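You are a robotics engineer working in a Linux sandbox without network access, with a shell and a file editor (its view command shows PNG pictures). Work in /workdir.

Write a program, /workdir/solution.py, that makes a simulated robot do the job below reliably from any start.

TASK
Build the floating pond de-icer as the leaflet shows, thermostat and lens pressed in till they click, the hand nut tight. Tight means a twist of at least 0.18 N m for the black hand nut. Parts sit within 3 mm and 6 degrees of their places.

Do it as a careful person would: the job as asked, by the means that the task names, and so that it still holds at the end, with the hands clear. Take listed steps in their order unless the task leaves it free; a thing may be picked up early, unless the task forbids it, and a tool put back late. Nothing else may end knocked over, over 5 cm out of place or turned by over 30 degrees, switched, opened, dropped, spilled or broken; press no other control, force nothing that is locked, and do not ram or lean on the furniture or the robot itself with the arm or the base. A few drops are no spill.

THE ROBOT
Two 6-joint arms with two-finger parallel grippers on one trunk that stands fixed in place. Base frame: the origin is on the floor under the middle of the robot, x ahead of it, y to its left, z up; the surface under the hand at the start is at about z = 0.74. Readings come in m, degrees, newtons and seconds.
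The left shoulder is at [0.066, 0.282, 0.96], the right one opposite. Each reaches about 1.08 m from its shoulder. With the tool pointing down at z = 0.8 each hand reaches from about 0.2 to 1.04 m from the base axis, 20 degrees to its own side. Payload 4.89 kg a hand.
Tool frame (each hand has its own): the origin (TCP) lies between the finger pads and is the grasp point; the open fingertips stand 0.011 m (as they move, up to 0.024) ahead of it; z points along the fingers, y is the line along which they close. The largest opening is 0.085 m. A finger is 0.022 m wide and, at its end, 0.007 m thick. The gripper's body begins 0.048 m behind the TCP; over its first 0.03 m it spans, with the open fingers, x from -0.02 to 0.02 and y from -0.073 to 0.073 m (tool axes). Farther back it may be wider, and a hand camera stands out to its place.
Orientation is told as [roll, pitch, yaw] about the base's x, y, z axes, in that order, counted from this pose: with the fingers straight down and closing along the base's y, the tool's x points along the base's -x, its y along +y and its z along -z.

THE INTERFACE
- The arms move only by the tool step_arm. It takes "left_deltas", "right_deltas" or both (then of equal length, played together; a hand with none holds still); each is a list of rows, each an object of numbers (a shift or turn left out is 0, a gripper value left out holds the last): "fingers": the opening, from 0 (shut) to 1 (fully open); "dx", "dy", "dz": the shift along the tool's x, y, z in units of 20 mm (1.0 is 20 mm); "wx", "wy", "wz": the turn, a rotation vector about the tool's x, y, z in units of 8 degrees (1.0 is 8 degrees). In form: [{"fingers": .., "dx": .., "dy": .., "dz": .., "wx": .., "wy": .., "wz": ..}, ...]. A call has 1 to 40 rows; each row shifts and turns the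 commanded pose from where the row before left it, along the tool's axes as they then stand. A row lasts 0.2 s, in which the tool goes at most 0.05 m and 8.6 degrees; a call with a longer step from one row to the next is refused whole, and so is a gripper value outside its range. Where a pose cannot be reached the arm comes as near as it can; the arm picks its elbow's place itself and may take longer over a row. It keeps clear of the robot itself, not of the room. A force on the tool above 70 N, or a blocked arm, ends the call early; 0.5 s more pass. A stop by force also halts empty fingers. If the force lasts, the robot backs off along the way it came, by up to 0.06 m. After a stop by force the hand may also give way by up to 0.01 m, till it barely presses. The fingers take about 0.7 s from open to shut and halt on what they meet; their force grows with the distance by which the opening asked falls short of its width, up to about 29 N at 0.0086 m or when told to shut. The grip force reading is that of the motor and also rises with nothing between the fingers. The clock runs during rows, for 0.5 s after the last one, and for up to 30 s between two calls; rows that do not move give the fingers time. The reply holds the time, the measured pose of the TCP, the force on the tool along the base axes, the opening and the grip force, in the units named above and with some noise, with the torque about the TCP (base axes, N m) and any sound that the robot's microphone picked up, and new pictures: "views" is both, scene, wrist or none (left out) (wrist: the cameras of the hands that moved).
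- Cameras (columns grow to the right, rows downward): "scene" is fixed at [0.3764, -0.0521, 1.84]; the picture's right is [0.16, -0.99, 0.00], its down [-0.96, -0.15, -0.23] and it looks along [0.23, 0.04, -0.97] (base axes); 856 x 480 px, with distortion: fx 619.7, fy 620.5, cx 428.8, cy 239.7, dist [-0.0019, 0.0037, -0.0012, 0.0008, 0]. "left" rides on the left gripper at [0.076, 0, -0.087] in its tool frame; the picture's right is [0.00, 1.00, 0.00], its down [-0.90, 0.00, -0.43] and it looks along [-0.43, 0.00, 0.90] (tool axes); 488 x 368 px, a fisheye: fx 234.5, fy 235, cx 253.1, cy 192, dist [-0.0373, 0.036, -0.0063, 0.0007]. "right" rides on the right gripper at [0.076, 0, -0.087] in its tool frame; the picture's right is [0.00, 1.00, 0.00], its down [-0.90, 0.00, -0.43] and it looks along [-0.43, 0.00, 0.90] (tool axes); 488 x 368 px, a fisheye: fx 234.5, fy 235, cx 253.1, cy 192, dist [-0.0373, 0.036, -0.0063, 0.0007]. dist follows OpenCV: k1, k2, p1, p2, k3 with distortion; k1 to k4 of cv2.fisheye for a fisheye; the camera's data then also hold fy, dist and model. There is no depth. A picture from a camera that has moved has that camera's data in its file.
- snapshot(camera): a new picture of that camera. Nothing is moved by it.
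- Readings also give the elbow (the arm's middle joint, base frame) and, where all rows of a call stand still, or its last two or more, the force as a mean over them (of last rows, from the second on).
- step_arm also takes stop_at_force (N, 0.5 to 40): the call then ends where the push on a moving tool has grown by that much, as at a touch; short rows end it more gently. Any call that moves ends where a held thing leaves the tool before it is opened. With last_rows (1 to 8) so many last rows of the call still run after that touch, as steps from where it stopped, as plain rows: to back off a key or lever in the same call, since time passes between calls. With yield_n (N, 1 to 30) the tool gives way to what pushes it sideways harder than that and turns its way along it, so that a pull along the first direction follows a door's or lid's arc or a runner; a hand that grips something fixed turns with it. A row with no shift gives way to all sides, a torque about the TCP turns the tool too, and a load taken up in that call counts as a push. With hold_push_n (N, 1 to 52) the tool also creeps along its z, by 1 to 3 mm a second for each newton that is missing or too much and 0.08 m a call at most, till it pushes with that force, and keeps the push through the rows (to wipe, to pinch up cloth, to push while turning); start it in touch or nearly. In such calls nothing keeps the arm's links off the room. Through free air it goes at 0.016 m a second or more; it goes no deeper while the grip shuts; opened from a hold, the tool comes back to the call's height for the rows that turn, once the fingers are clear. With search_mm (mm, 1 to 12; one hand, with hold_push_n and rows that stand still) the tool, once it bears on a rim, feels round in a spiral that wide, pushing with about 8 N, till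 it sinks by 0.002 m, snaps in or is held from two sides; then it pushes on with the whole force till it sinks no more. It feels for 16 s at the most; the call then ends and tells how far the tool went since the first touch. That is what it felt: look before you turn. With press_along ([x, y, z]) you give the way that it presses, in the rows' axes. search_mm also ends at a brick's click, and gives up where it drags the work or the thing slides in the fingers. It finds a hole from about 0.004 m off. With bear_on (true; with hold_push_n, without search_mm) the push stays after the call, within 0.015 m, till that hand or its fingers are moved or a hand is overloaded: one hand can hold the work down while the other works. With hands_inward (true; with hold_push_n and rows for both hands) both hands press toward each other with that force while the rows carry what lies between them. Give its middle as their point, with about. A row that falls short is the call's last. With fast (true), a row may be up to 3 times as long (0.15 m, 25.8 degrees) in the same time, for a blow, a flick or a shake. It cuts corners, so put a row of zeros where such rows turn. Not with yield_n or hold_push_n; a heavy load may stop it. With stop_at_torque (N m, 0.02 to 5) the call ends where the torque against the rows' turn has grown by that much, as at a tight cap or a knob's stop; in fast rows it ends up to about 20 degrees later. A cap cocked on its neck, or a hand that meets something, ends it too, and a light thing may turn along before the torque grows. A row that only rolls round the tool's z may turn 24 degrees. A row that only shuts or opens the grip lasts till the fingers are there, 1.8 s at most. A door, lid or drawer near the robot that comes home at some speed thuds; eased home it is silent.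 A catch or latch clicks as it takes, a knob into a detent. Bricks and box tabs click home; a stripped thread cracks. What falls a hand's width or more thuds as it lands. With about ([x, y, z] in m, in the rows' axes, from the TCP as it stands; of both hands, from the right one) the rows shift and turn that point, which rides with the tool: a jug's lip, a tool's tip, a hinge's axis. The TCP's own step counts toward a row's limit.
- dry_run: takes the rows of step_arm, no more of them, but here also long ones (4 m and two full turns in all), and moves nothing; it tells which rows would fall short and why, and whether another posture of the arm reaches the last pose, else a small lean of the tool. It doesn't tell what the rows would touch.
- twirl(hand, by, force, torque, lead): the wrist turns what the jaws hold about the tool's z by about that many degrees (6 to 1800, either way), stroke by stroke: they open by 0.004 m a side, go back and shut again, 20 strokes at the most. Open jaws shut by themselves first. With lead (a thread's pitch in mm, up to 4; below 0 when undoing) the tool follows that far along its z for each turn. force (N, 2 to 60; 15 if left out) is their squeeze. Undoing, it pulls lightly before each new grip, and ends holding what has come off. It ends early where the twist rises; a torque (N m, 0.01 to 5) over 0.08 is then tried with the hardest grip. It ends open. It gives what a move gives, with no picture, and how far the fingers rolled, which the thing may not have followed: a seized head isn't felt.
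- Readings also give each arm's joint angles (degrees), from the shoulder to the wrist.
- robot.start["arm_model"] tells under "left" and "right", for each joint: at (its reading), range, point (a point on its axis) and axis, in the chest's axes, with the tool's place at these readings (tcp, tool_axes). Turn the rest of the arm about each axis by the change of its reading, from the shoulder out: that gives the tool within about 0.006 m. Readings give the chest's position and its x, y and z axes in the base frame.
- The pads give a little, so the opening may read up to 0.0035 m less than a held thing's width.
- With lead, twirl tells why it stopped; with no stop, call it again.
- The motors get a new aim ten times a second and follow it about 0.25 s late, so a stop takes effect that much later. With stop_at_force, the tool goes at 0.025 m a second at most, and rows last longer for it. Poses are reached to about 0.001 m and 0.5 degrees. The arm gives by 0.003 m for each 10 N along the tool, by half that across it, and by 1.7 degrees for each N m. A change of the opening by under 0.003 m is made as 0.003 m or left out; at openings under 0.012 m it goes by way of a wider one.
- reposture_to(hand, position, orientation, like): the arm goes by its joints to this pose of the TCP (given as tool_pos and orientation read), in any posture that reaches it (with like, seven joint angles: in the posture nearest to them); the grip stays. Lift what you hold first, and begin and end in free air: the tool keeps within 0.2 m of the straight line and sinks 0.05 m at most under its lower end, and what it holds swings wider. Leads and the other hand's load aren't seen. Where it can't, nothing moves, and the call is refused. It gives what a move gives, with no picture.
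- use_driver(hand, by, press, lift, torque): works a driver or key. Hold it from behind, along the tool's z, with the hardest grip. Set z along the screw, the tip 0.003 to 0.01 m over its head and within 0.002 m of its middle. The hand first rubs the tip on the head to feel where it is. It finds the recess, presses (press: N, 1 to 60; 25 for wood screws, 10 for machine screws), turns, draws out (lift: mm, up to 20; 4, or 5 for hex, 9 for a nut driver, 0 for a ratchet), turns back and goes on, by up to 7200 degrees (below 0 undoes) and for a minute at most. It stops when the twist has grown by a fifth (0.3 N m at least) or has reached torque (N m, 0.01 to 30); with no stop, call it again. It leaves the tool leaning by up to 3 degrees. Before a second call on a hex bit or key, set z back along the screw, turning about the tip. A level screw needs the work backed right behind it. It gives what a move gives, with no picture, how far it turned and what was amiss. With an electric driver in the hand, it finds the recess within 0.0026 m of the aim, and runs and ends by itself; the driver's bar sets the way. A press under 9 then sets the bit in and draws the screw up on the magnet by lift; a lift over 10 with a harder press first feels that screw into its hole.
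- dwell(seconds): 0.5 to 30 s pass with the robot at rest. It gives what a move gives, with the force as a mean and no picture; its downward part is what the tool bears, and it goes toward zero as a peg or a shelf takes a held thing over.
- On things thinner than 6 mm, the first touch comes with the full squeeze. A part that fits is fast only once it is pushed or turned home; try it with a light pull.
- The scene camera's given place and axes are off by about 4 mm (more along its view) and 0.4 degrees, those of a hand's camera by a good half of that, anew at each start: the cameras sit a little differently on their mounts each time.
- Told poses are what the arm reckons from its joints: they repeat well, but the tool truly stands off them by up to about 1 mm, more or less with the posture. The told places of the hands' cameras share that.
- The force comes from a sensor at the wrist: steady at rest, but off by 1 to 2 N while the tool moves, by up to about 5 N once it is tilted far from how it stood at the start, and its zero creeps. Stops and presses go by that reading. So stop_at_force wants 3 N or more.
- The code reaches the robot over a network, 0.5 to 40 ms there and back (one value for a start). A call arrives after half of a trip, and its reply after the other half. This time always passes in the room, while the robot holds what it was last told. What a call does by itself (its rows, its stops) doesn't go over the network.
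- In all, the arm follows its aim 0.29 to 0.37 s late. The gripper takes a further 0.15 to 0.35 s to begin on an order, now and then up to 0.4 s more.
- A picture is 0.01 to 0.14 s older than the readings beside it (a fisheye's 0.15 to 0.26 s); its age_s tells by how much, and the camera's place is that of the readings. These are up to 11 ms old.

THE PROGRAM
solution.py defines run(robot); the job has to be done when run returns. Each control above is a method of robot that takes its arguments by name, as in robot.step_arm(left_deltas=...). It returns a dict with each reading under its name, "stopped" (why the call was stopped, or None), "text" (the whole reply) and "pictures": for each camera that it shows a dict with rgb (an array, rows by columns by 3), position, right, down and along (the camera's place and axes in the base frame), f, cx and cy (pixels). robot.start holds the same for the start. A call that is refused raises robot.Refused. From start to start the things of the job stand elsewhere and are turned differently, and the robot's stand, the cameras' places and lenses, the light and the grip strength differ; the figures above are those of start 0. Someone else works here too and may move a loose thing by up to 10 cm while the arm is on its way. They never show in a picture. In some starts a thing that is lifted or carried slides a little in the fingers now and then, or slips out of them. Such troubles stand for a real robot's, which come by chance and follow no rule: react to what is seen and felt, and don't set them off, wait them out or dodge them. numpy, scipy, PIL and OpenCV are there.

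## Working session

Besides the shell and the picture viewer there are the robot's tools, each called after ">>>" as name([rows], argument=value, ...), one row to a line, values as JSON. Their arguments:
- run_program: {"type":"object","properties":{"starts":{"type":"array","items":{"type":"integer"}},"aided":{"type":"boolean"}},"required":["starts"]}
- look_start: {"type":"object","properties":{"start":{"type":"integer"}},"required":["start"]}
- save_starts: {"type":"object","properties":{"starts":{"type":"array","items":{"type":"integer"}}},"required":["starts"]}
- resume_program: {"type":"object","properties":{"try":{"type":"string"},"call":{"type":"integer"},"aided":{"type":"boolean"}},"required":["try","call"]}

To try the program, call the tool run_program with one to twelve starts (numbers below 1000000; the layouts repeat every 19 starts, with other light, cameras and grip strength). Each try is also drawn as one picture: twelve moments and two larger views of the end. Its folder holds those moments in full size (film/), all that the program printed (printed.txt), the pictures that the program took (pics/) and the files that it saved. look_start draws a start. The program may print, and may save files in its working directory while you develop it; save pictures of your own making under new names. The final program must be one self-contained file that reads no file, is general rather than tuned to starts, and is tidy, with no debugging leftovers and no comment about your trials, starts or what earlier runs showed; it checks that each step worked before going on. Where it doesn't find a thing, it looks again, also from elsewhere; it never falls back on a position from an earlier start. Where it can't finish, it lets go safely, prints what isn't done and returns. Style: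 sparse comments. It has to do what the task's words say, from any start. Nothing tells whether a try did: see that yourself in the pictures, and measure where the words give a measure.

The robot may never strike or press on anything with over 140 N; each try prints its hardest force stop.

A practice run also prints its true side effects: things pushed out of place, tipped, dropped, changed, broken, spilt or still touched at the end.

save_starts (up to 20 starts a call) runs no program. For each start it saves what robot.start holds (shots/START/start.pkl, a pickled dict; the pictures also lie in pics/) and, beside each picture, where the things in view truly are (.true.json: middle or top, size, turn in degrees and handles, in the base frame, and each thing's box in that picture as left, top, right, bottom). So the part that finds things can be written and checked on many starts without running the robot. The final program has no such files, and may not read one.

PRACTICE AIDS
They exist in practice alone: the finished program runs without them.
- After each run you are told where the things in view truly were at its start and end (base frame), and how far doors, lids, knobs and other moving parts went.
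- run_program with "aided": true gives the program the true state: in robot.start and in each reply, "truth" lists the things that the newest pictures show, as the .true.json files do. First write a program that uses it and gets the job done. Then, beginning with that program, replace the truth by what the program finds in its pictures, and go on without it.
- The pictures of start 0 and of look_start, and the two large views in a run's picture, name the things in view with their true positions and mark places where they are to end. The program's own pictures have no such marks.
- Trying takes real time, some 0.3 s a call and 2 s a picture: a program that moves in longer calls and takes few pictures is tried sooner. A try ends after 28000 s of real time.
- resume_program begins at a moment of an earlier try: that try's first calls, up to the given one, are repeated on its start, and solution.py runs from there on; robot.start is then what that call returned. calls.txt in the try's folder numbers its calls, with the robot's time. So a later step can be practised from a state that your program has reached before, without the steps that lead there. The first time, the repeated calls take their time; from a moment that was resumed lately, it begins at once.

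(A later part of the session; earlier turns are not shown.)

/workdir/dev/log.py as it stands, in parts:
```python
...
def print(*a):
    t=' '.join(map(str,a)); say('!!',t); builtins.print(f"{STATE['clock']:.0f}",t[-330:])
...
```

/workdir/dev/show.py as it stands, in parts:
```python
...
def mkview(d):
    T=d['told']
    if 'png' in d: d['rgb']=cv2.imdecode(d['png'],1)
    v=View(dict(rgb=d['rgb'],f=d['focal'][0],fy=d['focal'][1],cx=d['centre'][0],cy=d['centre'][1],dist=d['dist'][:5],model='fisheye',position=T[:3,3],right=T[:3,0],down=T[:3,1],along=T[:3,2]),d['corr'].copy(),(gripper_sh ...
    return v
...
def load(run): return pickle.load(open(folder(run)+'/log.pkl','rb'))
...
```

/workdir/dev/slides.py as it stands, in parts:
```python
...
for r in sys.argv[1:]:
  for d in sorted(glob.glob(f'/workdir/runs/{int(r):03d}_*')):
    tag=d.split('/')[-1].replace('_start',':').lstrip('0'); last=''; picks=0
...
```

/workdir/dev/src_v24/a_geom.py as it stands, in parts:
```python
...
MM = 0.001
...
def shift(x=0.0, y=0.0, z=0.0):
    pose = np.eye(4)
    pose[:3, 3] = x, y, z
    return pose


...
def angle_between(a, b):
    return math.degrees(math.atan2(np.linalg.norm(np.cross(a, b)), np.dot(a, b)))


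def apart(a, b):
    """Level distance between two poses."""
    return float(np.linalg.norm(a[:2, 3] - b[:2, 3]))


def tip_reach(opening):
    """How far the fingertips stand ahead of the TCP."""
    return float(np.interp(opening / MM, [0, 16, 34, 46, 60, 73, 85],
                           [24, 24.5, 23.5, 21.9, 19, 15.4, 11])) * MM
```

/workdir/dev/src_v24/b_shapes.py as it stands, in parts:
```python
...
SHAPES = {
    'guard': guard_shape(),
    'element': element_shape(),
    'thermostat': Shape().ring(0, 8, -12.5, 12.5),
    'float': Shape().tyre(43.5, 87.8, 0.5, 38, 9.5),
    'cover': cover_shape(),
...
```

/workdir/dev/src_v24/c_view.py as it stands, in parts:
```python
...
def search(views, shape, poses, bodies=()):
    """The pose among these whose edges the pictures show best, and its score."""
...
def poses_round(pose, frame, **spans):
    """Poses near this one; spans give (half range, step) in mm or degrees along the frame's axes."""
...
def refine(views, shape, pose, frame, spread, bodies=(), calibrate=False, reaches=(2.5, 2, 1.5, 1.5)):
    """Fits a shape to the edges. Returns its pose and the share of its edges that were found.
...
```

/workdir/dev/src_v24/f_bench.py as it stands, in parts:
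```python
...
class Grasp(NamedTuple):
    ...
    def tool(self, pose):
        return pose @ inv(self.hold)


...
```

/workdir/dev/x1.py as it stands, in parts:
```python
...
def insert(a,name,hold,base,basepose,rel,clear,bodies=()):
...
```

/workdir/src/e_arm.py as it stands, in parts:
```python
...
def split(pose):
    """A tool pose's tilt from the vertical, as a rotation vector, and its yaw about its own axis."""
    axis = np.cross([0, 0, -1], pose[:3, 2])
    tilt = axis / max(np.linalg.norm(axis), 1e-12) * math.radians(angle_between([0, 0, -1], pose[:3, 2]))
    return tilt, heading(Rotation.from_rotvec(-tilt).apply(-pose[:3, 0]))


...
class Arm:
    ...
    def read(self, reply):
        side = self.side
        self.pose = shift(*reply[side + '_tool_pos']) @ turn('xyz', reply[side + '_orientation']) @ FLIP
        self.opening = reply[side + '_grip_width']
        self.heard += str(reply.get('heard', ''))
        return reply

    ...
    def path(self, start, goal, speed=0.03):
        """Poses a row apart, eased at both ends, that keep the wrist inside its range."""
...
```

>>> run_program(starts=[112,113,114,115,116,117,118,119,120,121,122,123])

```text
start 112: the program ran to its end; ended at 755 s after 348 calls; force stops 0; side effects: none; picture: runs/025_start112/film.png
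truly, at the start (base frame, m): slotted heater guard middle [0.814, 0.098, 0.79], turned -18.0 degrees; heating element middle [0.706, -0.109, 0.774], turned -52.0 degrees; ring float middle [0.779, 0.394, 0.759], turned 114.0 degrees; teal cover middle [0.905, -0.265, 0.748], turned -175.0 degrees; red thermostat middle [0.75, -0.22, 0.748], turned -71.0 degrees; black hand nut middle [0.832, -0.162, 0.749], turned -19.0 degrees; amber lens middle [0.676, 0.072, 0.748], turned 31.0 degrees
truly, at the end (base frame, m): slotted heater guard middle [0.519, 0.003, 0.79], turned -106.0 degrees; heating element middle [0.519, 0.003, 0.784], turned -106.0 degrees; ring float middle [0.518, 0.004, 0.79], turned 83.0 degrees; teal cover middle [0.519, 0.004, 0.817], turned -106.0 degrees; black hand nut middle [0.519, 0.003, 0.835], turned -53.0 degrees; amber lens middle [0.486, 0.014, 0.825], turned -162.0 degrees
184 Trying again: the thermostat has slipped out of the fingers.
END 755 s, cpu 27 calls 348 views 88

start 113: the program ran to its end; ended at 756 s after 344 calls; force stops 0; side effects: none; picture: runs/025_start113/film.png
truly, at the start (base frame, m): slotted heater guard middle [0.714, -0.105, 0.79], turned -91.0 degrees; heating element middle [0.487, -0.195, 0.774], turned 78.0 degrees; ring float middle [0.622, 0.117, 0.759], turned -64.0 degrees; teal cover middle [0.752, -0.295, 0.748], turned -113.0 degrees; red thermostat middle [0.598, -0.453, 0.748], turned 34.0 degrees; black hand nut middle [0.535, -0.453, 0.749], turned 146.0 degrees; amber lens middle [0.77, 0.195, 0.748], turned -169.0 degrees; leaflet middle [0.94, 0.022, 0.873], turned -88.0 degrees
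truly, at the end (base frame, m): slotted heater guard middle [0.422, -0.002, 0.79], turned -85.0 degrees; heating element middle [0.422, -0.002, 0.784], turned -86.0 degrees; ring float middle [0.421, -0.001, 0.79], turned -44.0 degrees; teal cover middle [0.421, -0.002, 0.817], turned -86.0 degrees; black hand nut middle [0.422, -0.002, 0.835], turned 146.0 degrees; amber lens middle [0.386, -0.005, 0.825], turned -116.0 degrees
END 756 s, cpu 26 calls 344 views 85

start 114: the program ran to its end; ended at 826 s after 391 calls; force stops 0; side effects: none; picture: runs/025_start114/film.png
truly, at the start (base frame, m): slotted heater guard middle [0.576, -0.025, 0.79], turned 28.0 degrees; heating element middle [0.593, -0.237, 0.774], turned 156.0 degrees; ring float middle [0.636, 0.197, 0.759], turned -177.0 degrees; teal cover middle [0.878, -0.359, 0.748], turned -72.0 degrees; red thermostat middle [0.711, -0.357, 0.748], turned 24.0 degrees; black hand nut middle [0.624, -0.45, 0.749], turned 122.0 degrees; amber lens middle [0.792, 0.228, 0.748], turned 64.0 degrees; leaflet middle [0.933, -0.033, 0.873], turned -88.0 degrees
truly, at the end (base frame, m): slotted heater guard middle [0.562, -0.019, 0.79], turned -90.0 degrees; heating element middle [0.563, -0.019, 0.784], turned -90.0 degrees; ring float middle [0.562, -0.02, 0.79], turned -172.0 degrees; teal cover middle [0.563, -0.019, 0.817], turned -91.0 degrees; black hand nut middle [0.562, -0.019, 0.835], turned 142.0 degrees; amber lens middle [0.528, -0.019, 0.825], turned -123.0 degrees
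336 Trying again: the float has slid in the fingers.
END 826 s, cpu 29 calls 391 views 97

start 115: the program ran to its end; ended at 792 s after 353 calls; force stops 0; side effects: none; picture: runs/025_start115/film.png
truly, at the start (base frame, m): slotted heater guard middle [0.832, -0.05, 0.79], turned 164.0 degrees; heating element middle [0.591, -0.123, 0.774], turned 2.0 degrees; ring float middle [0.78, 0.178, 0.759], turned -76.0 degrees; teal cover middle [0.749, -0.274, 0.748], turned -147.0 degrees; red thermostat middle [0.835, -0.41, 0.748], turned -44.0 degrees; black hand nut middle [0.783, -0.403, 0.749], turned 112.0 degrees; amber lens middle [0.842, 0.323, 0.748], turned -80.0 degrees
truly, at the end (base frame, m): slotted heater guard middle [0.56, 0.08, 0.79], turned -91.0 degrees; heating element middle [0.56, 0.08, 0.784], turned -92.0 degrees; ring float middle [0.558, 0.08, 0.79], turned -77.0 degrees; teal cover middle [0.559, 0.08, 0.817], turned -90.0 degrees; black hand nut middle [0.56, 0.08, 0.835], turned 99.0 degrees; amber lens middle [0.524, 0.08, 0.825], turned 100.0 degrees
380 Trying again: the cover has moved.
END 792 s, cpu 28 calls 353 views 89

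start 116: the program ran to its end; ended at 873 s after 391 calls; force stops 0; side effects: none; picture: runs/025_start116/film.png
truly, at the start (base frame, m): slotted heater guard middle [0.697, -0.023, 0.79], turned -122.0 degrees; heating element middle [0.824, -0.446, 0.774], turned -57.0 degrees; ring float middle [0.692, 0.221, 0.759], turned -67.0 degrees; teal cover middle [0.744, -0.23, 0.748], turned 98.0 degrees; red thermostat middle [0.91, -0.201, 0.748], turned 114.0 degrees; black hand nut middle [0.894, -0.038, 0.749], turned 124.0 degrees; amber lens middle [0.855, 0.037, 0.748], turned 7.0 degrees
truly, at the end (base frame, m): slotted heater guard middle [0.568, 0.002, 0.79], turned -85.0 degrees; heating element middle [0.569, 0.002, 0.784], turned -85.0 degrees; ring float middle [0.568, 0.003, 0.79], turned -62.0 degrees; teal cover middle [0.569, 0.002, 0.817], turned -86.0 degrees; black hand nut middle [0.568, 0.002, 0.835], turned 103.0 degrees; amber lens middle [0.534, 0.0, 0.825], turned -147.0 degrees
147 Trying again: the element has slid in the fingers.
END 873 s, cpu 32 calls 391 views 97

start 117: the program ran to its end; ended at 775 s after 357 calls; force stops 0; side effects: none; picture: runs/025_start117/film.png
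truly, at the start (base frame, m): slotted heater guard middle [0.743, 0.05, 0.79], turned -127.0 degrees; heating element middle [0.636, -0.238, 0.774], turned 42.0 degrees; ring float middle [0.8, 0.306, 0.759], turned 12.0 degrees; teal cover middle [0.673, -0.453, 0.748], turned -70.0 degrees; red thermostat middle [0.816, -0.204, 0.748], turned -36.0 degrees; black hand nut middle [0.778, -0.1, 0.749], turned 45.0 degrees; amber lens middle [0.875, 0.049, 0.748], turned 8.0 degrees; leaflet middle [0.999, -0.05, 0.873], turned -90.0 degrees
truly, at the end (base frame, m): slotted heater guard middle [0.562, 0.001, 0.79], turned -89.0 degrees; heating element middle [0.562, 0.001, 0.784], turned -90.0 degrees; ring float middle [0.562, 0.002, 0.79], turned 13.0 degrees; teal cover middle [0.562, 0.001, 0.817], turned -89.0 degrees; black hand nut middle [0.562, 0.001, 0.835], turned 8.0 degrees; amber lens middle [0.527, 0.0, 0.825], turned -148.0 degrees
END 775 s, cpu 28 calls 357 views 89

start 118: the program ran to its end; ended at 968 s after 463 calls; force stops 0; side effects: none; picture: runs/025_start118/film.png
truly, at the start (base frame, m): slotted heater guard middle [0.774, 0.047, 0.79], turned -87.0 degrees; heating element middle [0.59, -0.035, 0.774], turned 1.0 degrees; ring float middle [0.662, 0.28, 0.759], turned -78.0 degrees; teal cover middle [0.869, -0.221, 0.748], turned 158.0 degrees; red thermostat middle [0.738, -0.261, 0.748], turned -6.0 degrees; black hand nut middle [0.745, -0.088, 0.749], turned 35.0 degrees; amber lens middle [0.839, 0.395, 0.748], turned 153.0 degrees
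truly, at the end (base frame, m): slotted heater guard middle [0.501, 0.12, 0.79], turned -96.0 degrees; heating element middle [0.501, 0.12, 0.784], turned -97.0 degrees; ring float middle [0.502, 0.12, 0.79], turned -85.0 degrees; teal cover middle [0.5, 0.12, 0.817], turned -98.0 degrees; black hand nut middle [0.501, 0.12, 0.835], turned 0.0 degrees; amber lens middle [0.465, 0.125, 0.825], turned -158.0 degrees
118 Trying again: the element has slid in the fingers.
121 Trying again: the element has slipped out of the fingers.
278 Trying again: the thermostat has slipped out of the fingers.
509 Trying again: the cover has slipped out of the fingers.
END 968 s, cpu 35 calls 463 views 120

start 119: the program ran to its end; ended at 1012 s after 482 calls; force stops 0; side effects: none; picture: runs/025_start119/film.png
truly, at the start (base frame, m): slotted heater guard middle [0.781, -0.042, 0.79], turned -101.0 degrees; heating element middle [0.558, -0.194, 0.774], turned -1.0 degrees; ring float middle [0.688, 0.184, 0.759], turned 10.0 degrees; teal cover middle [0.752, -0.243, 0.748], turned 126.0 degrees; red thermostat middle [0.668, -0.412, 0.748], turned 59.0 degrees; black hand nut middle [0.512, -0.319, 0.749], turned -114.0 degrees; amber lens middle [0.765, 0.351, 0.748], turned 66.0 degrees
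truly, at the end (base frame, m): slotted heater guard middle [0.562, -0.001, 0.79], turned -93.0 degrees; heating element middle [0.563, -0.001, 0.784], turned -94.0 degrees; ring float middle [0.563, -0.001, 0.79], turned 3.0 degrees; teal cover middle [0.563, -0.001, 0.817], turned -95.0 degrees; black hand nut middle [0.562, -0.001, 0.835], turned -132.0 degrees; amber lens middle [0.528, 0.002, 0.825], turned -151.0 degrees
220 Trying again: the thermostat has slipped out of the fingers.
254 Trying again: the thermostat has slipped out of the fingers.
322 Trying again: the thermostat has slipped out of the fingers.
500 Trying again: the float has slid in the fingers.
507 Trying again: the float has slipped out of the fingers.
597 Trying again: the cover has slipped out of the fingers.
END 1012 s, cpu 36 calls 482 views 128

start 120: the program ran to its end; ended at 781 s after 360 calls; force stops 0; side effects: none; picture: runs/025_start120/film.png
truly, at the start (base frame, m): slotted heater guard middle [0.828, 0.095, 0.79], turned -92.0 degrees; heating element middle [0.667, -0.071, 0.774], turned -115.0 degrees; ring float middle [0.766, 0.297, 0.759], turned -81.0 degrees; teal cover middle [0.838, -0.097, 0.748], turned -110.0 degrees; red thermostat middle [0.617, 0.077, 0.748], turned -88.0 degrees; black hand nut middle [0.761, -0.213, 0.749], turned 15.0 degrees; amber lens middle [0.708, 0.138, 0.748], turned -14.0 degrees
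truly, at the end (base frame, m): slotted heater guard middle [0.499, 0.001, 0.79], turned -99.0 degrees; heating element middle [0.499, 0.001, 0.784], turned -100.0 degrees; ring float middle [0.499, 0.002, 0.79], turned -86.0 degrees; teal cover middle [0.499, 0.001, 0.817], turned -102.0 degrees; black hand nut middle [0.499, 0.001, 0.835], turned -1.0 degrees; amber lens middle [0.465, 0.009, 0.825], turned -161.0 degrees
END 781 s, cpu 28 calls 360 views 91

start 121: the program ran to its end; ended at 793 s after 371 calls; force stops 0; side effects: none; picture: runs/025_start121/film.png
truly, at the start (base frame, m): slotted heater guard middle [0.75, 0.069, 0.79], turned -85.0 degrees; heating element middle [0.557, -0.027, 0.774], turned 12.0 degrees; ring float middle [0.597, 0.314, 0.759], turned -119.0 degrees; teal cover middle [0.773, -0.104, 0.748], turned -166.0 degrees; red thermostat middle [0.707, -0.206, 0.748], turned -11.0 degrees; black hand nut middle [0.599, -0.178, 0.749], turned 118.0 degrees; amber lens middle [0.758, 0.287, 0.748], turned -152.0 degrees
truly, at the end (base frame, m): slotted heater guard middle [0.461, 0.14, 0.79], turned -108.0 degrees; heating element middle [0.461, 0.14, 0.784], turned -107.0 degrees; ring float middle [0.461, 0.139, 0.79], turned -151.0 degrees; teal cover middle [0.462, 0.14, 0.817], turned -107.0 degrees; black hand nut middle [0.461, 0.14, 0.835], turned 81.0 degrees; amber lens middle [0.428, 0.15, 0.825], turned 114.0 degrees
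END 793 s, cpu 28 calls 371 views 91

start 122: the program ran to its end; ended at 744 s after 343 calls; force stops 0; side effects: none; picture: runs/025_start122/film.png
truly, at the start (base frame, m): slotted heater guard middle [0.687, -0.082, 0.79], turned -170.0 degrees; heating element middle [0.725, -0.265, 0.774], turned -78.0 degrees; ring float middle [0.754, 0.115, 0.759], turned -178.0 degrees; teal cover middle [0.87, -0.3, 0.748], turned -105.0 degrees; red thermostat middle [0.576, -0.284, 0.748], turned 25.0 degrees; black hand nut middle [0.856, -0.443, 0.749], turned 70.0 degrees; amber lens middle [0.703, 0.263, 0.748], turned 29.0 degrees
truly, at the end (base frame, m): slotted heater guard middle [0.561, 0.0, 0.79], turned -87.0 degrees; heating element middle [0.561, 0.0, 0.784], turned -86.0 degrees; ring float middle [0.56, 0.0, 0.79], turned -161.0 degrees; teal cover middle [0.561, 0.0, 0.817], turned -85.0 degrees; black hand nut middle [0.561, 0.0, 0.835], turned 59.0 degrees; amber lens middle [0.526, -0.003, 0.825], turned -140.0 degrees
END 744 s, cpu 27 calls 343 views 86

start 123: the program ran to its end; ended at 843 s after 345 calls; force stops 0; side effects: none; picture: runs/025_start123/film.png
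truly, at the start (base frame, m): slotted heater guard middle [0.82, 0.088, 0.79], turned -97.0 degrees; heating element middle [0.758, -0.097, 0.774], turned -8.0 degrees; ring float middle [0.758, 0.308, 0.759], turned -94.0 degrees; teal cover middle [0.916, -0.123, 0.748], turned -102.0 degrees; red thermostat middle [0.794, -0.286, 0.748], turned 76.0 degrees; black hand nut middle [0.9, -0.292, 0.749], turned -157.0 degrees; amber lens middle [0.897, 0.328, 0.748], turned 105.0 degrees
truly, at the end (base frame, m): slotted heater guard middle [0.56, 0.001, 0.79], turned -92.0 degrees; heating element middle [0.561, 0.001, 0.784], turned -92.0 degrees; ring float middle [0.559, 0.001, 0.79], turned -98.0 degrees; teal cover middle [0.561, 0.001, 0.817], turned -93.0 degrees; black hand nut middle [0.487, 0.005, 0.818], turned -21.0 degrees; amber lens middle [0.897, 0.328, 0.748], turned 105.0 degrees
398 Trying again: the nut has slipped out of the fingers.
452 Trying again: the nut is not at its seat.
507 Trying again: the nut does not stay in view.
531 Trying again: the nut has moved.
554 Trying again: the nut has moved.
577 Trying again: the nut has moved.
602 Trying again: the nut has moved.
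627 Trying again: the nut has moved.
653 Trying again: the nut has moved.
679 Trying again: the nut has moved.
705 Trying again: the nut has moved.
731 Trying again: the nut has moved.
757 Trying again: the nut has moved.
783 Trying again: the nut has moved.
808 Trying again: the nut has moved.
834 Trying again: the nut has moved.
834 Not done: nut, lens (a step keeps failing).
END 843 s, cpu 57 calls 345 views 123
```

```bash
cd /workdir && awk '/mount .* nut/{f=1} f' runs/025_start123/trace.txt | cut -c1-210 | head -75; cat dev/ov.py
```

```text
  370.9 mount #177 nut
  370.9 find_work #177 right cover
  373.2   v57 fit cover (561.3,0.4,68.7) yaw -3.0 tilt 0.0 m 0.84 moved 1.0 
  373.2 glance #179 nut
  379.3   v58 fit nut (900.2,-292.7,9.5) yaw 0.8 tilt 0.0 m 0.73 moved 0.3 
  379.3 pick #181 right nut 
  383.4   v59 fit nut (900.1,-292.5,9.5) yaw 0.5 tilt 0.0 m 0.69 moved 0.2 
  387.7   v60 fit nut (900.2,-292.4,9.5) yaw 0.3 tilt 0.0 m 0.69 moved 0.2 
  392.0   picked (899.6,-292.8,49.7) yaw 0.2 tilt 0.2 w 0.0311
  392.0 bring #189 right
  396.1   v61 hold nut [-0.1, -0.5, 0.0, 0.0, 0.0, 0.1] (698.8,-102.2,44.3) yaw -2.7 tilt 0.1 
  396.1 line_up #191 right cover
  398.4    >> #192 right {} r9 the held thing left the tool; the commanded pose is now the measured one ['heard: thud'] z 180.3 F [-0.8, -0.1, 0.0] Tz 0.02 w 0.0
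  398.4 !! Trying again: the nut has slipped out of the fingers.
  398.4 recover #192
  398.4 mount #192 nut
  398.4 find_work #192 right cover
  402.3   v62 fit cover (561.2,0.4,68.7) yaw -3.1 tilt 0.0 m 0.83 moved 0.2 
  402.3 glance #194 nut
  406.4   v63 fit nut (700.1,-101.8,9.5) yaw -2.6 tilt 0.0 m 0.69 moved 0.5 
  406.4 pick #196 right nut 
  410.7   v64 fit nut (699.9,-101.9,9.5) yaw -3.1 tilt 0.0 m 0.73 moved 0.3 
  415.0   v65 fit nut (700.4,-101.3,9.5) yaw -2.3 tilt 0.0 m 0.67 moved 0.8 
  419.5   picked (700.4,-101.2,50.0) yaw -2.5 tilt 0.1 w 0.0311
  419.5 bring #204 right
  421.2   v66 hold nut [-0.1, -0.2, 0.0, 0.0, 0.0, 0.5] (707.0,-91.3,44.3) yaw -3.3 tilt 0.1 
  421.2 line_up #206 right cover
  426.1   v67 hold nut [-3.8, 0.1, -0.0, 0.0, 0.0, -0.7] (564.5,0.0,128.7) yaw -2.6 tilt 0.0 
  426.1   v67 fit cover (561.4,0.6,68.7) yaw -2.8 tilt 0.0 m 0.81 moved 0.3 
  427.5   v68 hold nut [1.4, -0.4, -0.0, -0.0, -0.0, 2.7] (559.6,-0.2,128.6) yaw -5.3 tilt 0.0 
  427.5   v68 fit cover (561.4,0.5,68.7) yaw -2.8 tilt 0.0 m 0.74 moved 0.1 
  431.1   lowered gap 20.0
  431.1   v69 hold nut [0.3, 0.1, -0.0, -0.0, -0.0, -2.7] (560.7,0.1,115.5) yaw -2.6 tilt 0.1 
  431.1   v69 fit cover (561.1,0.6,68.7) yaw -2.8 tilt 0.0 m 0.72 moved 0.3 
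  434.7    >> #215 right {'stop_at_force': 4.5} r8 ok [] z 126.5 F [-0.6, 0.4, 1.0] Tz 0.04 w 0.0311
  434.7   lowered gap 10.6
  434.7 release #215 right
  438.2 find_work #217 right cover
  440.5   v70 fit cover (561.2,0.6,68.7) yaw -2.9 tilt 0.0 m 0.80 moved 0.1 
  449.9    >> #222 right {'stop_at_force': 5} r23 ok [] z 124.6 F [-0.9, 0.5, 1.3] Tz 0.04 w 0.0
  452.1 !! Trying again: the nut is not at its seat.
  452.1 recover #223
  452.1 mount #223 nut
  452.1 find_work #223 right cover
  454.6   v71 fit cover (561.3,0.5,68.7) yaw -3.1 tilt 0.0 m 0.81 moved 0.1 
  454.6 glance #225 nut
  477.0 survey #233 
  497.9    [ 0.357 -0.555] (999.0,96.0,0.0) yaw 0.0 tilt 0.0 {'lens': [0.894, 0.327], 'nut': [0.375, -0.3]}
  507.0 !! Trying again: the nut does not stay in view.
  507.0 recover #248
  508.4 mount #249 nut
  508.4 find_work #249 right cover
  513.5   v82 fit cover (561.2,0.5,68.7) yaw -2.9 tilt 0.0 m 0.79 moved 0.0 
  513.5 glance #251 nut
  523.8   v85 fit nut (372.6,-472.7,16.3) yaw -129.7 tilt 90.0 m 0.51 moved 1.6 
  523.8 relocate #257 right nut
  523.8 pick #257 right nut 
  530.7   v86 fit nut (369.6,-474.6,16.3) yaw -132.0 tilt 90.0 m 0.00 moved 3.5 
  530.7 !! Trying again: the nut has moved.
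  530.7 recover #259
  533.9 mount #260 nut
  533.9 find_work #260 right cover
  539.8   v87 fit cover (561.5,0.4,68.7) yaw -3.1 tilt 0.0 m 0.81 moved 0.3 
  539.8 glance #262 nut
  546.8   v88 fit nut (368.8,-487.1,16.3) yaw -119.6 tilt 90.0 m 0.41 moved 0.2 
  546.8 relocate #264 right nut
  546.8 pick #264 right nut 
  553.8   v89 fit nut (366.7,-483.1,16.3) yaw -119.5 tilt 90.0 m 0.00 moved 4.6 
  553.8 !! Trying again: the nut has moved.
  553.8 recover #266
  557.0 mount #267 nut
  557.0 find_work #267 right cover
  563.1   v90 fit cover (561.1,0.4,68.7) yaw -3.1 tilt 0.0 m 0.81 moved 0.4 
  563.1 glance #269 nut
  569.8   v91 fit nut (367.3,-496.9,16.3) yaw -114.2 tilt 90.0 m 0.45 moved 0.4 
import sys; sys.path.insert(0,'/workdir/dev')
from show import *
def draw(l,size=400,tag='',name=None,dots=True):
    v=mkview(l[1]); items=[it for it in l[2] if name in (None,it[0])]
    last={n:p for n,p in items}
    if not last: return cv2.resize(v.rgb,(size,size))
    pts=[]
    for n,p in last.items():
        if n in PLUGS:
            q=[]
            for s in SMALLS[n].sections:
                h=cv2.convexHull(v.project(apply(p,s)).astype(np.float32))[:,0]
                q+= [a+(b-a)*t for a,b in zip(h,np.roll(h,1,0)) for t in np.linspace(0,1,1+int(np.linalg.norm(b-a)/2),endpoint=False)]
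            pts.append(np.array(q))
        else:
            t=Trace(v,SHAPES[n],p,[(SHAPES[m],q) for m,q in [*l[1].get('things',[]),*last.items()] if m!=n])
            if len(t.points): pts.append(t.project(p)[0])
    if not pts: return cv2.resize(v.rgb,(size,size))
    uv=np.vstack(pts); c=(uv.max(0)+uv.min(0))/2; k=size*.45/max(30,(uv.max(0)-uv.min(0)).max()/2)
    im=cv2.warpAffine(v.rgb,np.array([[k,0,size/2-k*c[0]],[0,k,size/2-k*c[1]]]),(size,size),flags=cv2.INTER_CUBIC)
    im=(255*(im/255)**.7).astype(np.uint8)
    for j,q in enumerate(pts if dots else []):
        for p in (q-c)*k+size/2: cv2.circle(im,(int(round(p[0])),int(round(p[1]))),1,[(0,255,0),(0,128,255),(255,0,255)][j%3],-1)
    cv2.putText(im,tag,(3,14),0,.5,(255,255,0),1)
    return im
if __name__=='__main__':
    size=int(sys.argv[1]); ims=[]
    for a in sys.argv[2:]:
        run,idx,*name=a.split('/'); L=load(run)
        for i in eval(idx+','):
            if name==['raw']: 
                im=mkview(L[i][1]).rgb.copy(); cv2.putText(im,f'{run} v{i}',(3,14),0,.5,(255,255,0),1); im=cv2.resize(im,(size,size*368//488)); ims.append(np.vstack([im,np.zeros((size-len(im),size,3),np.uint8)]))
            else: ims.append(draw(L[i],size,f'{run} v{i}',*name))
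    save('a',grid_(ims,min(len(ims),1600//size)))
```

```bash
cd /workdir && python3 dev/ov.py 390 25:123/66,67,68,69/nut 25:123/70,71,72,85/raw && cp pics/a.png pics/b.png && python3 dev/ov.py 390 25:123/70,71,85,86
```

```text
(no output)
```

View /workdir/pics/b.png

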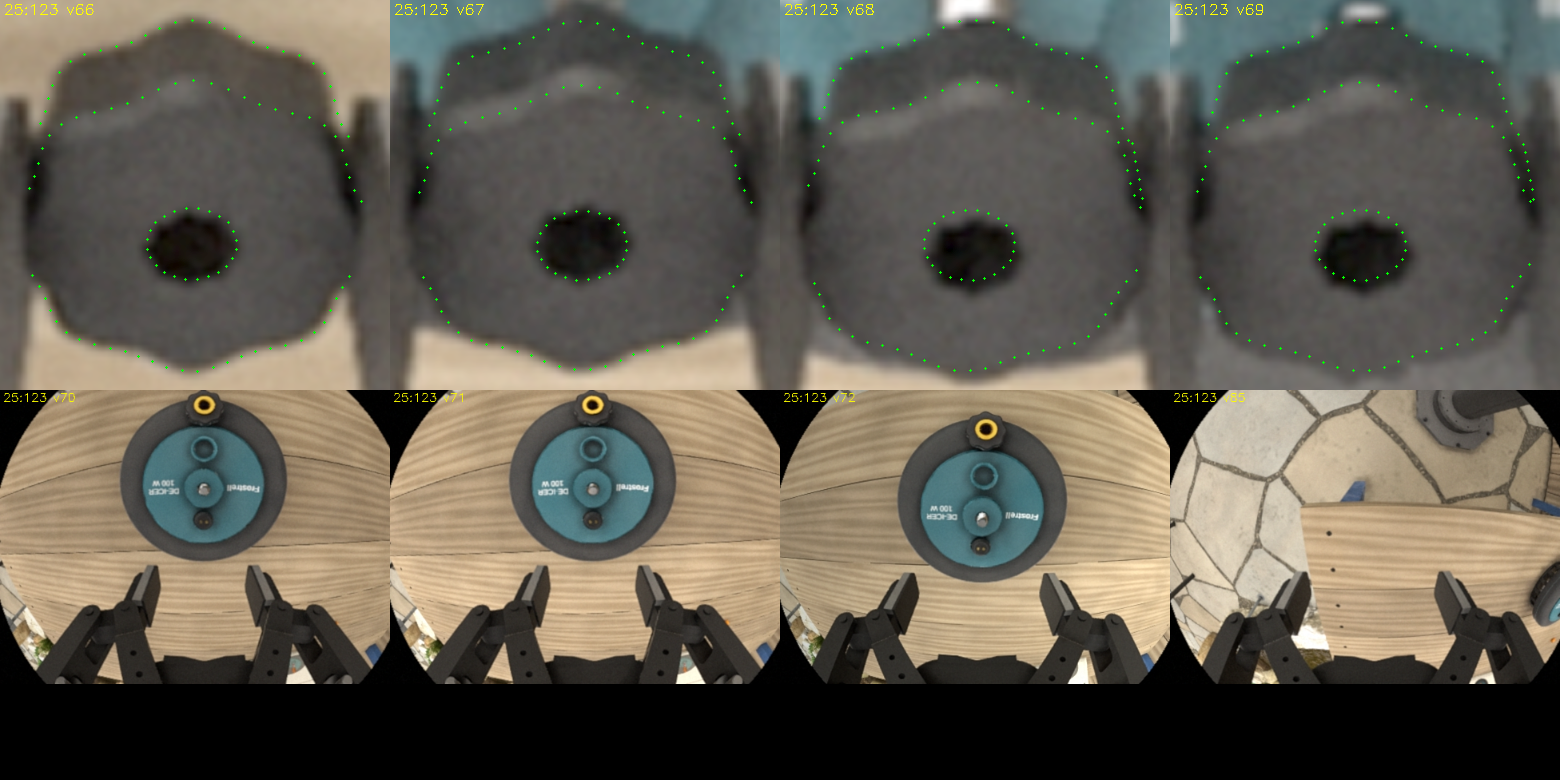

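View /workdir/pics/a.png

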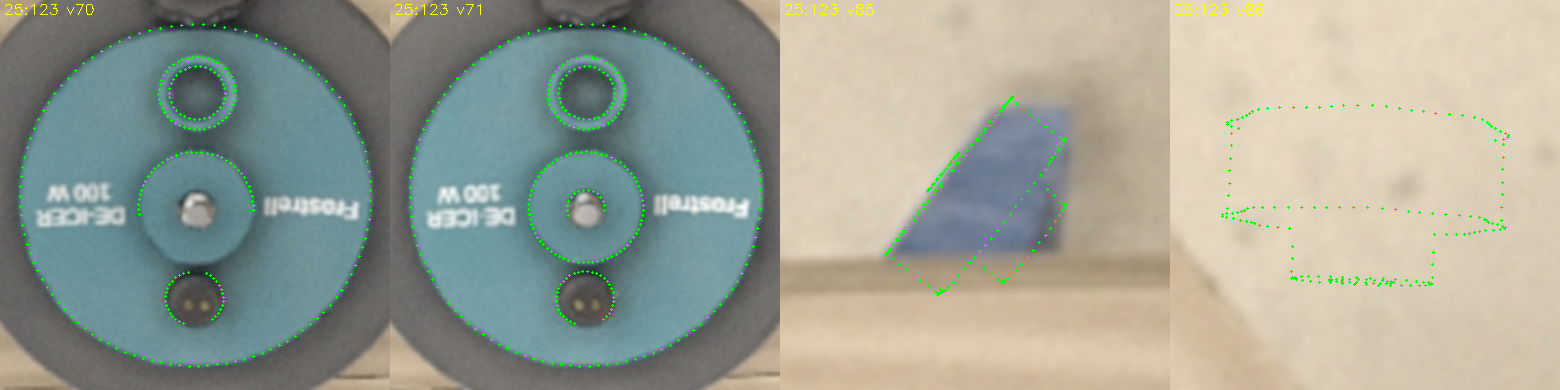

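```bash
cd /workdir && cat dev/show.py | head -40; python3 - <<'E'
import glob,re,numpy as np,collections
D=collections.defaultdict(list)
for d in sorted(glob.glob('runs/02[0-5]_*')+glob.glob('runs/01[89]_*')):
    try: L=open(d+'/trace.txt').read().split('\n')
    except: continue
    first=True
    for l in L:
        if ' picked ' in l: first=True
        m=re.search(r'v(\d+) hold (\w+) (\[[-\d., ]+\])',l)
        if m:
            s=np.array(eval(m[3])); D[m[2],first].append((s,d[6:8]+':'+d.split('start')[1]+'/'+m[1])); first=False
for k in sorted(D):
    a=np.array([s for s,_ in D[k]]); n=np.linalg.norm(a[:,:3],axis=1); o=n.argsort()[::-1][:7]
    print(k,len(a),'p50 %.1f p90 %.1f'%tuple(np.percentile(n,[50,90])),' '.join(f"{n[i]:.1f}@{D[k][i][1]}" for i in o))
    r=np.abs(a[:,5]); o=r.argsort()[::-1][:5]
    print('        rz p90 %.1f'%np.percentile(r,90),' '.join(f"{r[i]:.1f}@{D[k][i][1]}" for i in o))
E
grep -h "lowered gap" runs/02[0-5]_*/trace.txt | wc -l; for d in runs/01[89]_* runs/02[0-5]_*; do [ -f $d/trace.txt ] && awk '/ mount /{p=$4} /lowered gap/{g=$4} / release /{print p,g}' $d/trace.txt; done | python3 -c "
import sys,collections,numpy as np
D=collections.defaultdict(list)
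for l in sys.stdin: a,b=l.split(); D[a].append(float(b))
for k,v in D.items(): v=np.sort(v); print(k,len(v),v[:3],np.median(v),v[-8:])"
```

```text
import sys,pickle,glob
sys.path.insert(0,'/workdir/dev')
from vis import grid as grid_,save
for f in sorted(glob.glob('/workdir/src/[a-y]_*.py')): exec(open(f).read())
def mkview(d):
    T=d['told']
    if 'png' in d: d['rgb']=cv2.imdecode(d['png'],1)
    v=View(dict(rgb=d['rgb'],f=d['focal'][0],fy=d['focal'][1],cx=d['centre'][0],cy=d['centre'][1],dist=d['dist'][:5],model='fisheye',position=T[:3,3],right=T[:3,0],down=T[:3,1],along=T[:3,2]),d['corr'].copy(),(gripper_shape(d.get('opening',.016)),d['riders'][0]),d.get('wood'))
    return v
def overlay(v,items,tag='',size=400,minr=35,dots=True,first=False):
    pts=[]
    for i,(n,p) in enumerate(items):
        t=Trace(v,SHAPES[n],p,[(SHAPES[m],q) for j,(m,q) in enumerate(items) if j!=i])
        if len(t.points): pts.append(t.project(p)[0])
    if not pts: pts=[np.array([[100,20.],[400,300]])]
    uv=pts[0] if first else np.vstack(pts); c=(uv.max(0)+uv.min(0))/2; k=size*.45/max(minr,(uv.max(0)-uv.min(0)).max()/2)
    im=cv2.warpAffine(v.rgb,np.array([[k,0,size/2-k*c[0]],[0,k,size/2-k*c[1]]]),(size,size),flags=cv2.INTER_CUBIC)
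    im=(255*(im/255)**.75).astype(np.uint8)
    for j,q in enumerate(pts if dots else []):
        for p in (q-c)*k+size/2: cv2.circle(im,(int(round(p[0])),int(round(p[1]))),1,[(0,255,0),(0,128,255),(255,0,255)][j%3],-1)
    cv2.putText(im,tag,(3,14),0,.5,(255,255,0),1)
    return im
def folder(run):
    r,_,st=str(run).partition(':')
    return glob.glob(f'/workdir/runs/{int(r):03d}_start{st or "*"}')[0]
def load(run): return pickle.load(open(folder(run)+'/log.pkl','rb'))
if __name__=='__main__':
    L=load(sys.argv[1])
    if len(sys.argv)==2: print([(i,l[0],l[2][0][0] if l[2] else '') for i,l in enumerate(L)])
    else:
        idx=eval(sys.argv[2]); size=int(sys.argv[3]) if len(sys.argv)>3 else 320
        save("a",grid_([overlay(mkview(L[i][1]),L[i][2],f'{i} {L[i][0]}',size) for i in idx],1600//size))
('cover', False) 160 p50 0.3 p90 0.5 0.8@18:66/55 0.8@25:119/95 0.7@18:69/53 0.7@25:122/53 0.7@18:64/59 0.7@23:78/54 0.6@23:81/60
        rz p90 0.4 7.8@25:116/64 4.8@25:119/95 4.7@25:123/54 4.7@23:78/52 2.9@18:68/62
('cover', True) 41 p50 0.8 p90 1.4 1.8@18:61/69 1.6@23:72/62 1.5@23:74/62 1.5@25:116/60 1.4@23:80/56 1.4@23:81/58 1.3@23:78/51
        rz p90 0.3 4.3@25:112/58 4.0@25:114/62 3.1@18:61/69 0.4@18:59/51 0.3@18:64/55
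('element', False) 170 p50 0.3 p90 0.5 1.8@18:53/21 1.2@22:57/21 1.0@25:118/27 0.8@18:61/23 0.8@25:116/22 0.7@18:67/21 0.7@25:116/21
        rz p90 0.2 0.7@18:53/21 0.3@25:121/25 0.3@25:112/22 0.3@22:64/25 0.3@18:67/24
('element', True) 43 p50 0.7 p90 1.2 1.6@23:79/20 1.5@23:81/21 1.3@23:72/21 1.3@25:123/21 1.3@18:53/20 1.1@25:119/21 1.1@23:80/21
        rz p90 0.8 1.4@25:112/20 1.1@23:79/20 0.8@25:120/21 0.8@18:62/28 0.8@23:81/21
('float', False) 82 p50 0.3 p90 1.0 3.3@18:61/49 2.4@18:62/53 2.2@25:123/45 2.2@23:78/45 2.1@18:59/44 2.0@18:61/56 1.7@18:61/57
        rz p90 0.0 0.0@25:123/46 0.0@25:123/45 0.0@25:122/46 0.0@25:122/45 0.0@25:121/50
('float', True) 43 p50 1.0 p90 1.7 2.3@25:123/44 2.1@23:76/47 2.1@23:80/48 1.9@25:119/75 1.7@18:69/43 1.6@18:63/47 1.6@25:116/52
        rz p90 0.0 0.0@25:123/44 0.0@25:122/44 0.0@25:121/48 0.0@25:120/49 0.0@25:119/82
('lens', False) 158 p50 0.2 p90 0.6 2.2@18:60/142 2.0@18:61/113 1.3@23:79/92 1.1@23:80/88 1.1@25:120/89 1.1@23:79/91 1.1@18:59/87
        rz p90 0.0 0.0@25:122/84 0.0@25:122/83 0.0@25:122/82 0.0@25:121/89 0.0@25:121/88
('lens', True) 41 p50 0.6 p90 1.0 1.9@25:116/92 1.3@23:73/95 1.3@23:72/91 1.2@25:114/92 1.0@25:121/86 1.0@18:62/89 1.0@23:73/120
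        rz p90 0.0 0.0@25:122/81 0.0@25:121/86 0.0@25:120/86 0.0@25:119/123 0.0@25:118/115
('nut', False) 129 p50 0.3 p90 0.6 3.8@25:123/67 1.5@25:123/68 1.3@22:57/72 1.1@22:67/74 0.9@18:60/95 0.8@18:64/68 0.8@25:117/66
        rz p90 1.6 3.9@22:67/75 3.4@18:64/67 3.4@22:63/88 3.3@22:57/70 2.8@22:63/87
('nut', True) 54 p50 1.0 p90 1.6 2.6@22:64/72 1.9@21:57/39 1.8@21:64/42 1.7@23:72/71 1.6@20:64/31 1.6@22:67/73 1.5@22:63/68
        rz p90 1.9 6.9@20:59/36 3.3@20:63/30 2.7@22:63/74 2.4@20:64/31 2.1@20:57/39
('thermostat', False) 122 p50 0.2 p90 0.5 2.4@23:78/35 2.1@18:61/41 2.0@23:77/65 0.8@18:68/45 0.7@25:114/42 0.6@22:64/43 0.6@18:62/45
        rz p90 0.0 0.0@25:123/38 0.0@25:123/37 0.0@25:123/36 0.0@25:122/38 0.0@25:122/37
('thermostat', True) 43 p50 0.6 p90 1.2 1.6@23:76/38 1.4@23:75/35 1.3@23:77/62 1.2@22:64/39 1.2@18:62/42 1.1@18:60/52 1.1@23:80/39
        rz p90 0.0 0.0@25:123/35 0.0@25:122/35 0.0@25:121/39 0.0@25:120/39 0.0@25:119/65
364
element 40 [-0.4 -0.3 -0.3] 0.1 [0.4 0.5 0.5 0.9 1.4 1.7 2.  3.1]
thermostat 40 [-1.  -0.7  0.3] 1.0 [1.3 1.3 2.3 2.5 5.2 6.3 7.3 7.4]
float 40 [-0.3 -0.2 -0.2] 0.1 [1.3 2.1 2.3 2.6 3.1 4.  4.5 6. ]
cover 40 [-0.2 -0.2 -0. ] 0.3 [0.5 0.6 0.7 0.9 0.9 1.2 1.5 1.7]
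nut 39 [5.9 6.9 7.2] 7.4 [ 7.6  7.6  7.7  7.7  7.8  8.   8.1 10.6]
lens 38 [-0.3  0.4  0.9] 1.6 [1.8 1.8 1.8 1.8 1.8 1.9 1.9 4.2]
```

```bash
cd /workdir && cat > dev/t_nuthold.py <<'E'
import sys; sys.path.insert(0,'/workdir/dev')
from show import *
name=sys.argv[1]
rows=[]
for d in sorted(sum((glob.glob(f'/workdir/runs/{int(r):03d}_*') for r in sys.argv[2:]),[])):
    try: L=pickle.load(open(d+'/log.pkl','rb'))
    except: continue
    for i,l in enumerate(L):
        e=l[1]
        if e.get('load')!=name: continue
        v=mkview(e); tool=e['riders'][0]; pose0=pose=tool@e['hold']; frame=tool@shift(z=tip_reach(e['opening'])-6*MM)
        shape,free=SHAPES[name],name!='float'
        pose,_=search([v],shape,poses_round(pose,frame,x=(3,1),y=(free,1),rz=(17.5*free,2.5)))
        pose,m0=refine([v],shape,pose,frame,[2,free,0,0,0,3*free])
        loose,m=refine([v],shape,pose,frame,[3,1,5,2,3,3*free],reaches=(5,4,3,2,1.5))
        t=e['truth'].get(name); tag=d.split('/')[-1].replace('_start',':').lstrip('0')+f'/{i}'
        ts=f"true dz {t['centre'][2]*1000-pose[2,3]*1000:.1f} dxy {np.hypot(*(np.array(t['centre'][:2])-pose[:2,3]))*1000:.1f} tilt {t['tilt']}" if t else ''
        rows.append((m0,m,(pose[2,3]-loose[2,3])/MM,angle_between(loose[:3,2],pose[:3,2]),apart(pose,pose0)/MM,apart(pose,loose)/MM,tag,ts))
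a=np.array([r[:6] for r in rows]); print(len(a),'m0 m dz tilt moved looseapart'); print(np.percentile(a,[1,10,50,90,99],axis=0).round(2))
for k,s in ((0,1),(2,-1),(3,-1)):
    print('--',k)
    for i in (s*a[:,k]).argsort()[:12]: print(np.round(a[i],2),*rows[i][6:])
E
python3 dev/t_nuthold.py nut 18 22 23 25
```

```text
180 m0 m dz tilt moved looseapart
[[ 0.22  0.28 -7.51  0.09  0.04  0.02]
 [ 0.3   0.36 -0.61  0.3   0.14  0.06]
 [ 0.72  0.73  0.2   0.94  0.48  0.34]
 [ 0.8   0.81  2.42  4.03  1.17  2.35]
 [ 0.84  0.84  6.91  5.88  3.71  4.12]]
-- 0
[0.2  0.28 6.07 4.39 0.78 2.39] 18:61/82 true dz 9.4 dxy 1.5 tilt 0
[ 0.21  0.36 -2.96  0.78  3.26  0.32] 18:59/66 true dz 9.5 dxy 3.3 tilt 0
[ 0.22  0.27 -1.91  3.26  1.16  1.11] 18:68/73 true dz 9.0 dxy 1.0 tilt 1
[0.23 0.34 7.18 3.93 0.83 3.67] 18:64/67 true dz 8.9 dxy 0.7 tilt 0
[0.23 0.33 3.98 5.85 0.73 3.79] 18:64/65 true dz 9.2 dxy 1.1 tilt 0
[ 0.25  0.31 -4.12  1.8   3.32  1.42] 18:66/63 true dz 9.5 dxy 3.9 tilt 0
[ 0.25  0.28 -2.32  5.41  2.72  0.88] 18:61/81 true dz 9.6 dxy 2.6 tilt 0
[0.25 0.36 8.19 2.26 0.83 4.61] 18:64/66 true dz 9.1 dxy 1.3 tilt 0
[0.26 0.34 1.54 3.77 0.25 1.6 ] 18:70/74 true dz 10.0 dxy 0.9 tilt 0
[0.28 0.29 1.92 5.34 0.53 2.53] 18:64/64 true dz 9.6 dxy 0.5 tilt 0
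[ 0.28  0.29 -0.97  0.43  0.52  0.44] 18:69/63 true dz 8.7 dxy 0.5 tilt 0
[0.29 0.31 4.31 5.77 0.23 3.99] 18:61/78 true dz 9.6 dxy 1.8 tilt 0
-- 2
[0.25 0.36 8.19 2.26 0.83 4.61] 18:64/66 true dz 9.1 dxy 1.3 tilt 0
[0.23 0.34 7.18 3.93 0.83 3.67] 18:64/67 true dz 8.9 dxy 0.7 tilt 0
[0.36 0.41 6.84 3.54 0.89 3.22] 18:59/65 true dz 9.3 dxy 0.8 tilt 0
[0.29 0.42 6.4  3.34 0.41 3.02] 18:59/64 true dz 9.4 dxy 0.8 tilt 0
[0.29 0.41 6.09 4.31 0.68 2.35] 18:68/74 true dz 8.8 dxy 1.3 tilt 1
[0.2  0.28 6.07 4.39 0.78 2.39] 18:61/82 true dz 9.4 dxy 1.5 tilt 0
[0.37 0.37 5.87 3.11 0.61 2.49] 18:70/72 true dz 9.5 dxy 0.4 tilt 0
[0.32 0.38 5.85 3.9  1.07 2.32] 18:60/97 true dz 10.8 dxy 1.4 tilt 0
[0.36 0.38 5.74 3.29 0.68 2.34] 18:70/71 true dz 9.5 dxy 0.5 tilt 0
[0.36 0.41 4.7  3.92 0.33 1.77] 18:60/84 true dz 11.3 dxy 1.5 tilt 0
[0.29 0.25 4.69 8.36 0.89 4.83] 18:63/71 true dz 9.5 dxy 0.7 tilt 0
[0.33 0.39 4.52 4.43 0.43 1.63] 18:60/95 true dz 11.4 dxy 1.0 tilt 0
-- 3
[0.29 0.25 4.69 8.36 0.89 4.83] 18:63/71 true dz 9.5 dxy 0.7 tilt 0
[0.37 0.4  2.4  5.99 0.24 2.93] 18:62/72 true dz 9.1 dxy 1.5 tilt 1
[0.23 0.33 3.98 5.85 0.73 3.79] 18:64/65 true dz 9.2 dxy 1.1 tilt 0
[0.29 0.31 4.31 5.77 0.23 3.99] 18:61/78 true dz 9.6 dxy 1.8 tilt 0
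[0.31 0.38 0.57 5.67 0.39 1.86] 18:59/63 true dz 9.0 dxy 0.7 tilt 0
[ 0.25  0.28 -2.32  5.41  2.72  0.88] 18:61/81 true dz 9.6 dxy 2.6 tilt 0
[0.28 0.29 1.92 5.34 0.53 2.53] 18:64/64 true dz 9.6 dxy 0.5 tilt 0
[0.3  0.36 0.99 4.94 0.62 1.79] 18:63/68 true dz 9.3 dxy 0.9 tilt 0
[0.3  0.35 1.38 4.81 1.11 1.83] 18:61/80 true dz 9.3 dxy 1.5 tilt 0
[0.34 0.41 0.77 4.72 1.02 1.61] 18:62/69 true dz 9.6 dxy 1.0 tilt 1
[0.36 0.45 2.72 4.55 0.67 2.5 ] 18:67/65 true dz 9.6 dxy 0.6 tilt 0
[0.33 0.39 4.52 4.43 0.43 1.63] 18:60/95 true dz 11.4 dxy 1.0 tilt 0
```

```bash
cd /workdir && python3 dev/t_nuthold.py nut 20 21 22 23 25
```

```text
136 m0 m dz tilt moved looseapart
[[ 0.45  0.63 -4.28  0.07  0.04  0.01]
 [ 0.64  0.68 -0.52  0.24  0.12  0.04]
 [ 0.75  0.76  0.1   0.77  0.39  0.25]
 [ 0.81  0.81  0.71  1.42  1.08  0.63]
 [ 0.85  0.84  1.22  1.8   1.82  2.53]]
-- 0
[ 0.43  0.76 -4.34  1.2   0.36  2.49] 25:123/69 
[ 0.43  0.71 -4.38  1.1   1.53  2.55] 25:123/68 
[ 0.48  0.79 -4.17  0.88  3.77  3.94] 25:123/67 
[0.56 0.61 0.97 1.58 0.71 0.79] 22:64/73 true dz 0.6 dxy 1.9 tilt 0
[0.56 0.64 0.78 1.81 1.09 0.68] 22:64/74 true dz 0.6 dxy 1.9 tilt 0
[0.58 0.65 0.34 1.61 0.19 0.4 ] 23:74/73 true dz 0.2 dxy 0.8 tilt 0
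[0.58 0.67 0.29 1.79 0.38 0.35] 23:74/72 true dz 0.2 dxy 0.4 tilt 0
[0.59 0.67 0.48 1.87 0.39 0.46] 23:71/65 true dz 0.3 dxy 0.7 tilt 0
[0.61 0.69 0.94 1.51 0.6  0.7 ] 23:71/64 true dz 0.2 dxy 0.1 tilt 0
[0.61 0.63 0.34 1.49 0.41 0.35] 23:71/67 true dz 0.3 dxy 0.4 tilt 0
[0.62 0.63 0.34 1.53 0.27 0.36] 23:71/66 true dz 0.3 dxy 0.7 tilt 0
[0.63 0.73 0.14 1.36 0.09 0.25] 23:74/74 true dz 0.8 dxy 0.8 tilt 0
-- 2
[0.64 0.72 1.62 1.25 1.86 1.27] 22:64/72 true dz -0.3 dxy 1.7 tilt 0
[0.67 0.67 1.24 1.06 0.98 0.99] 21:64/42 true dz 0.3 dxy 1.2 tilt 0
[0.67 0.65 1.18 1.33 1.49 0.96] 22:64/75 true dz 0.4 dxy 1.2 tilt 0
[0.74 0.67 1.12 0.63 0.91 0.8 ] 22:57/69 true dz -0.1 dxy 0.8 tilt 1
[0.72 0.77 0.97 1.48 0.55 0.79] 23:74/71 true dz 0.5 dxy 0.7 tilt 0
[0.56 0.61 0.97 1.58 0.71 0.79] 22:64/73 true dz 0.6 dxy 1.9 tilt 0
[0.69 0.72 0.96 1.38 0.57 0.75] 20:64/31 true dz 0.5 dxy 0.9 tilt 0
[0.61 0.69 0.94 1.51 0.6  0.7 ] 23:71/64 true dz 0.2 dxy 0.1 tilt 0
[0.63 0.69 0.94 0.85 0.68 0.63] 22:57/70 true dz -0.2 dxy 1.2 tilt 1
[0.68 0.71 0.9  0.37 0.95 0.6 ] 22:57/71 true dz -0.3 dxy 1.1 tilt 1
[0.7  0.72 0.85 0.43 0.47 0.64] 25:123/61 
[0.56 0.64 0.78 1.81 1.09 0.68] 22:64/74 true dz 0.6 dxy 1.9 tilt 0
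-- 3
[0.59 0.67 0.48 1.87 0.39 0.46] 23:71/65 true dz 0.3 dxy 0.7 tilt 0
[0.56 0.64 0.78 1.81 1.09 0.68] 22:64/74 true dz 0.6 dxy 1.9 tilt 0
[0.58 0.67 0.29 1.79 0.38 0.35] 23:74/72 true dz 0.2 dxy 0.4 tilt 0
[0.75 0.76 0.37 1.73 0.16 0.29] 23:79/71 true dz 0.3 dxy 1.2 tilt 1
[ 0.72  0.76 -0.62  1.71  1.01  0.46] 25:113/60 
[0.58 0.65 0.34 1.61 0.19 0.4 ] 23:74/73 true dz 0.2 dxy 0.8 tilt 0
[0.56 0.61 0.97 1.58 0.71 0.79] 22:64/73 true dz 0.6 dxy 1.9 tilt 0
[0.69 0.71 0.09 1.54 0.29 0.2 ] 25:115/69 
[0.62 0.63 0.34 1.53 0.27 0.36] 23:71/66 true dz 0.3 dxy 0.7 tilt 0
[0.61 0.69 0.94 1.51 0.6  0.7 ] 23:71/64 true dz 0.2 dxy 0.1 tilt 0
[0.74 0.73 0.23 1.5  0.23 0.15] 25:120/69 
[0.61 0.63 0.34 1.49 0.41 0.35] 23:71/67 true dz 0.3 dxy 0.4 tilt 0
```

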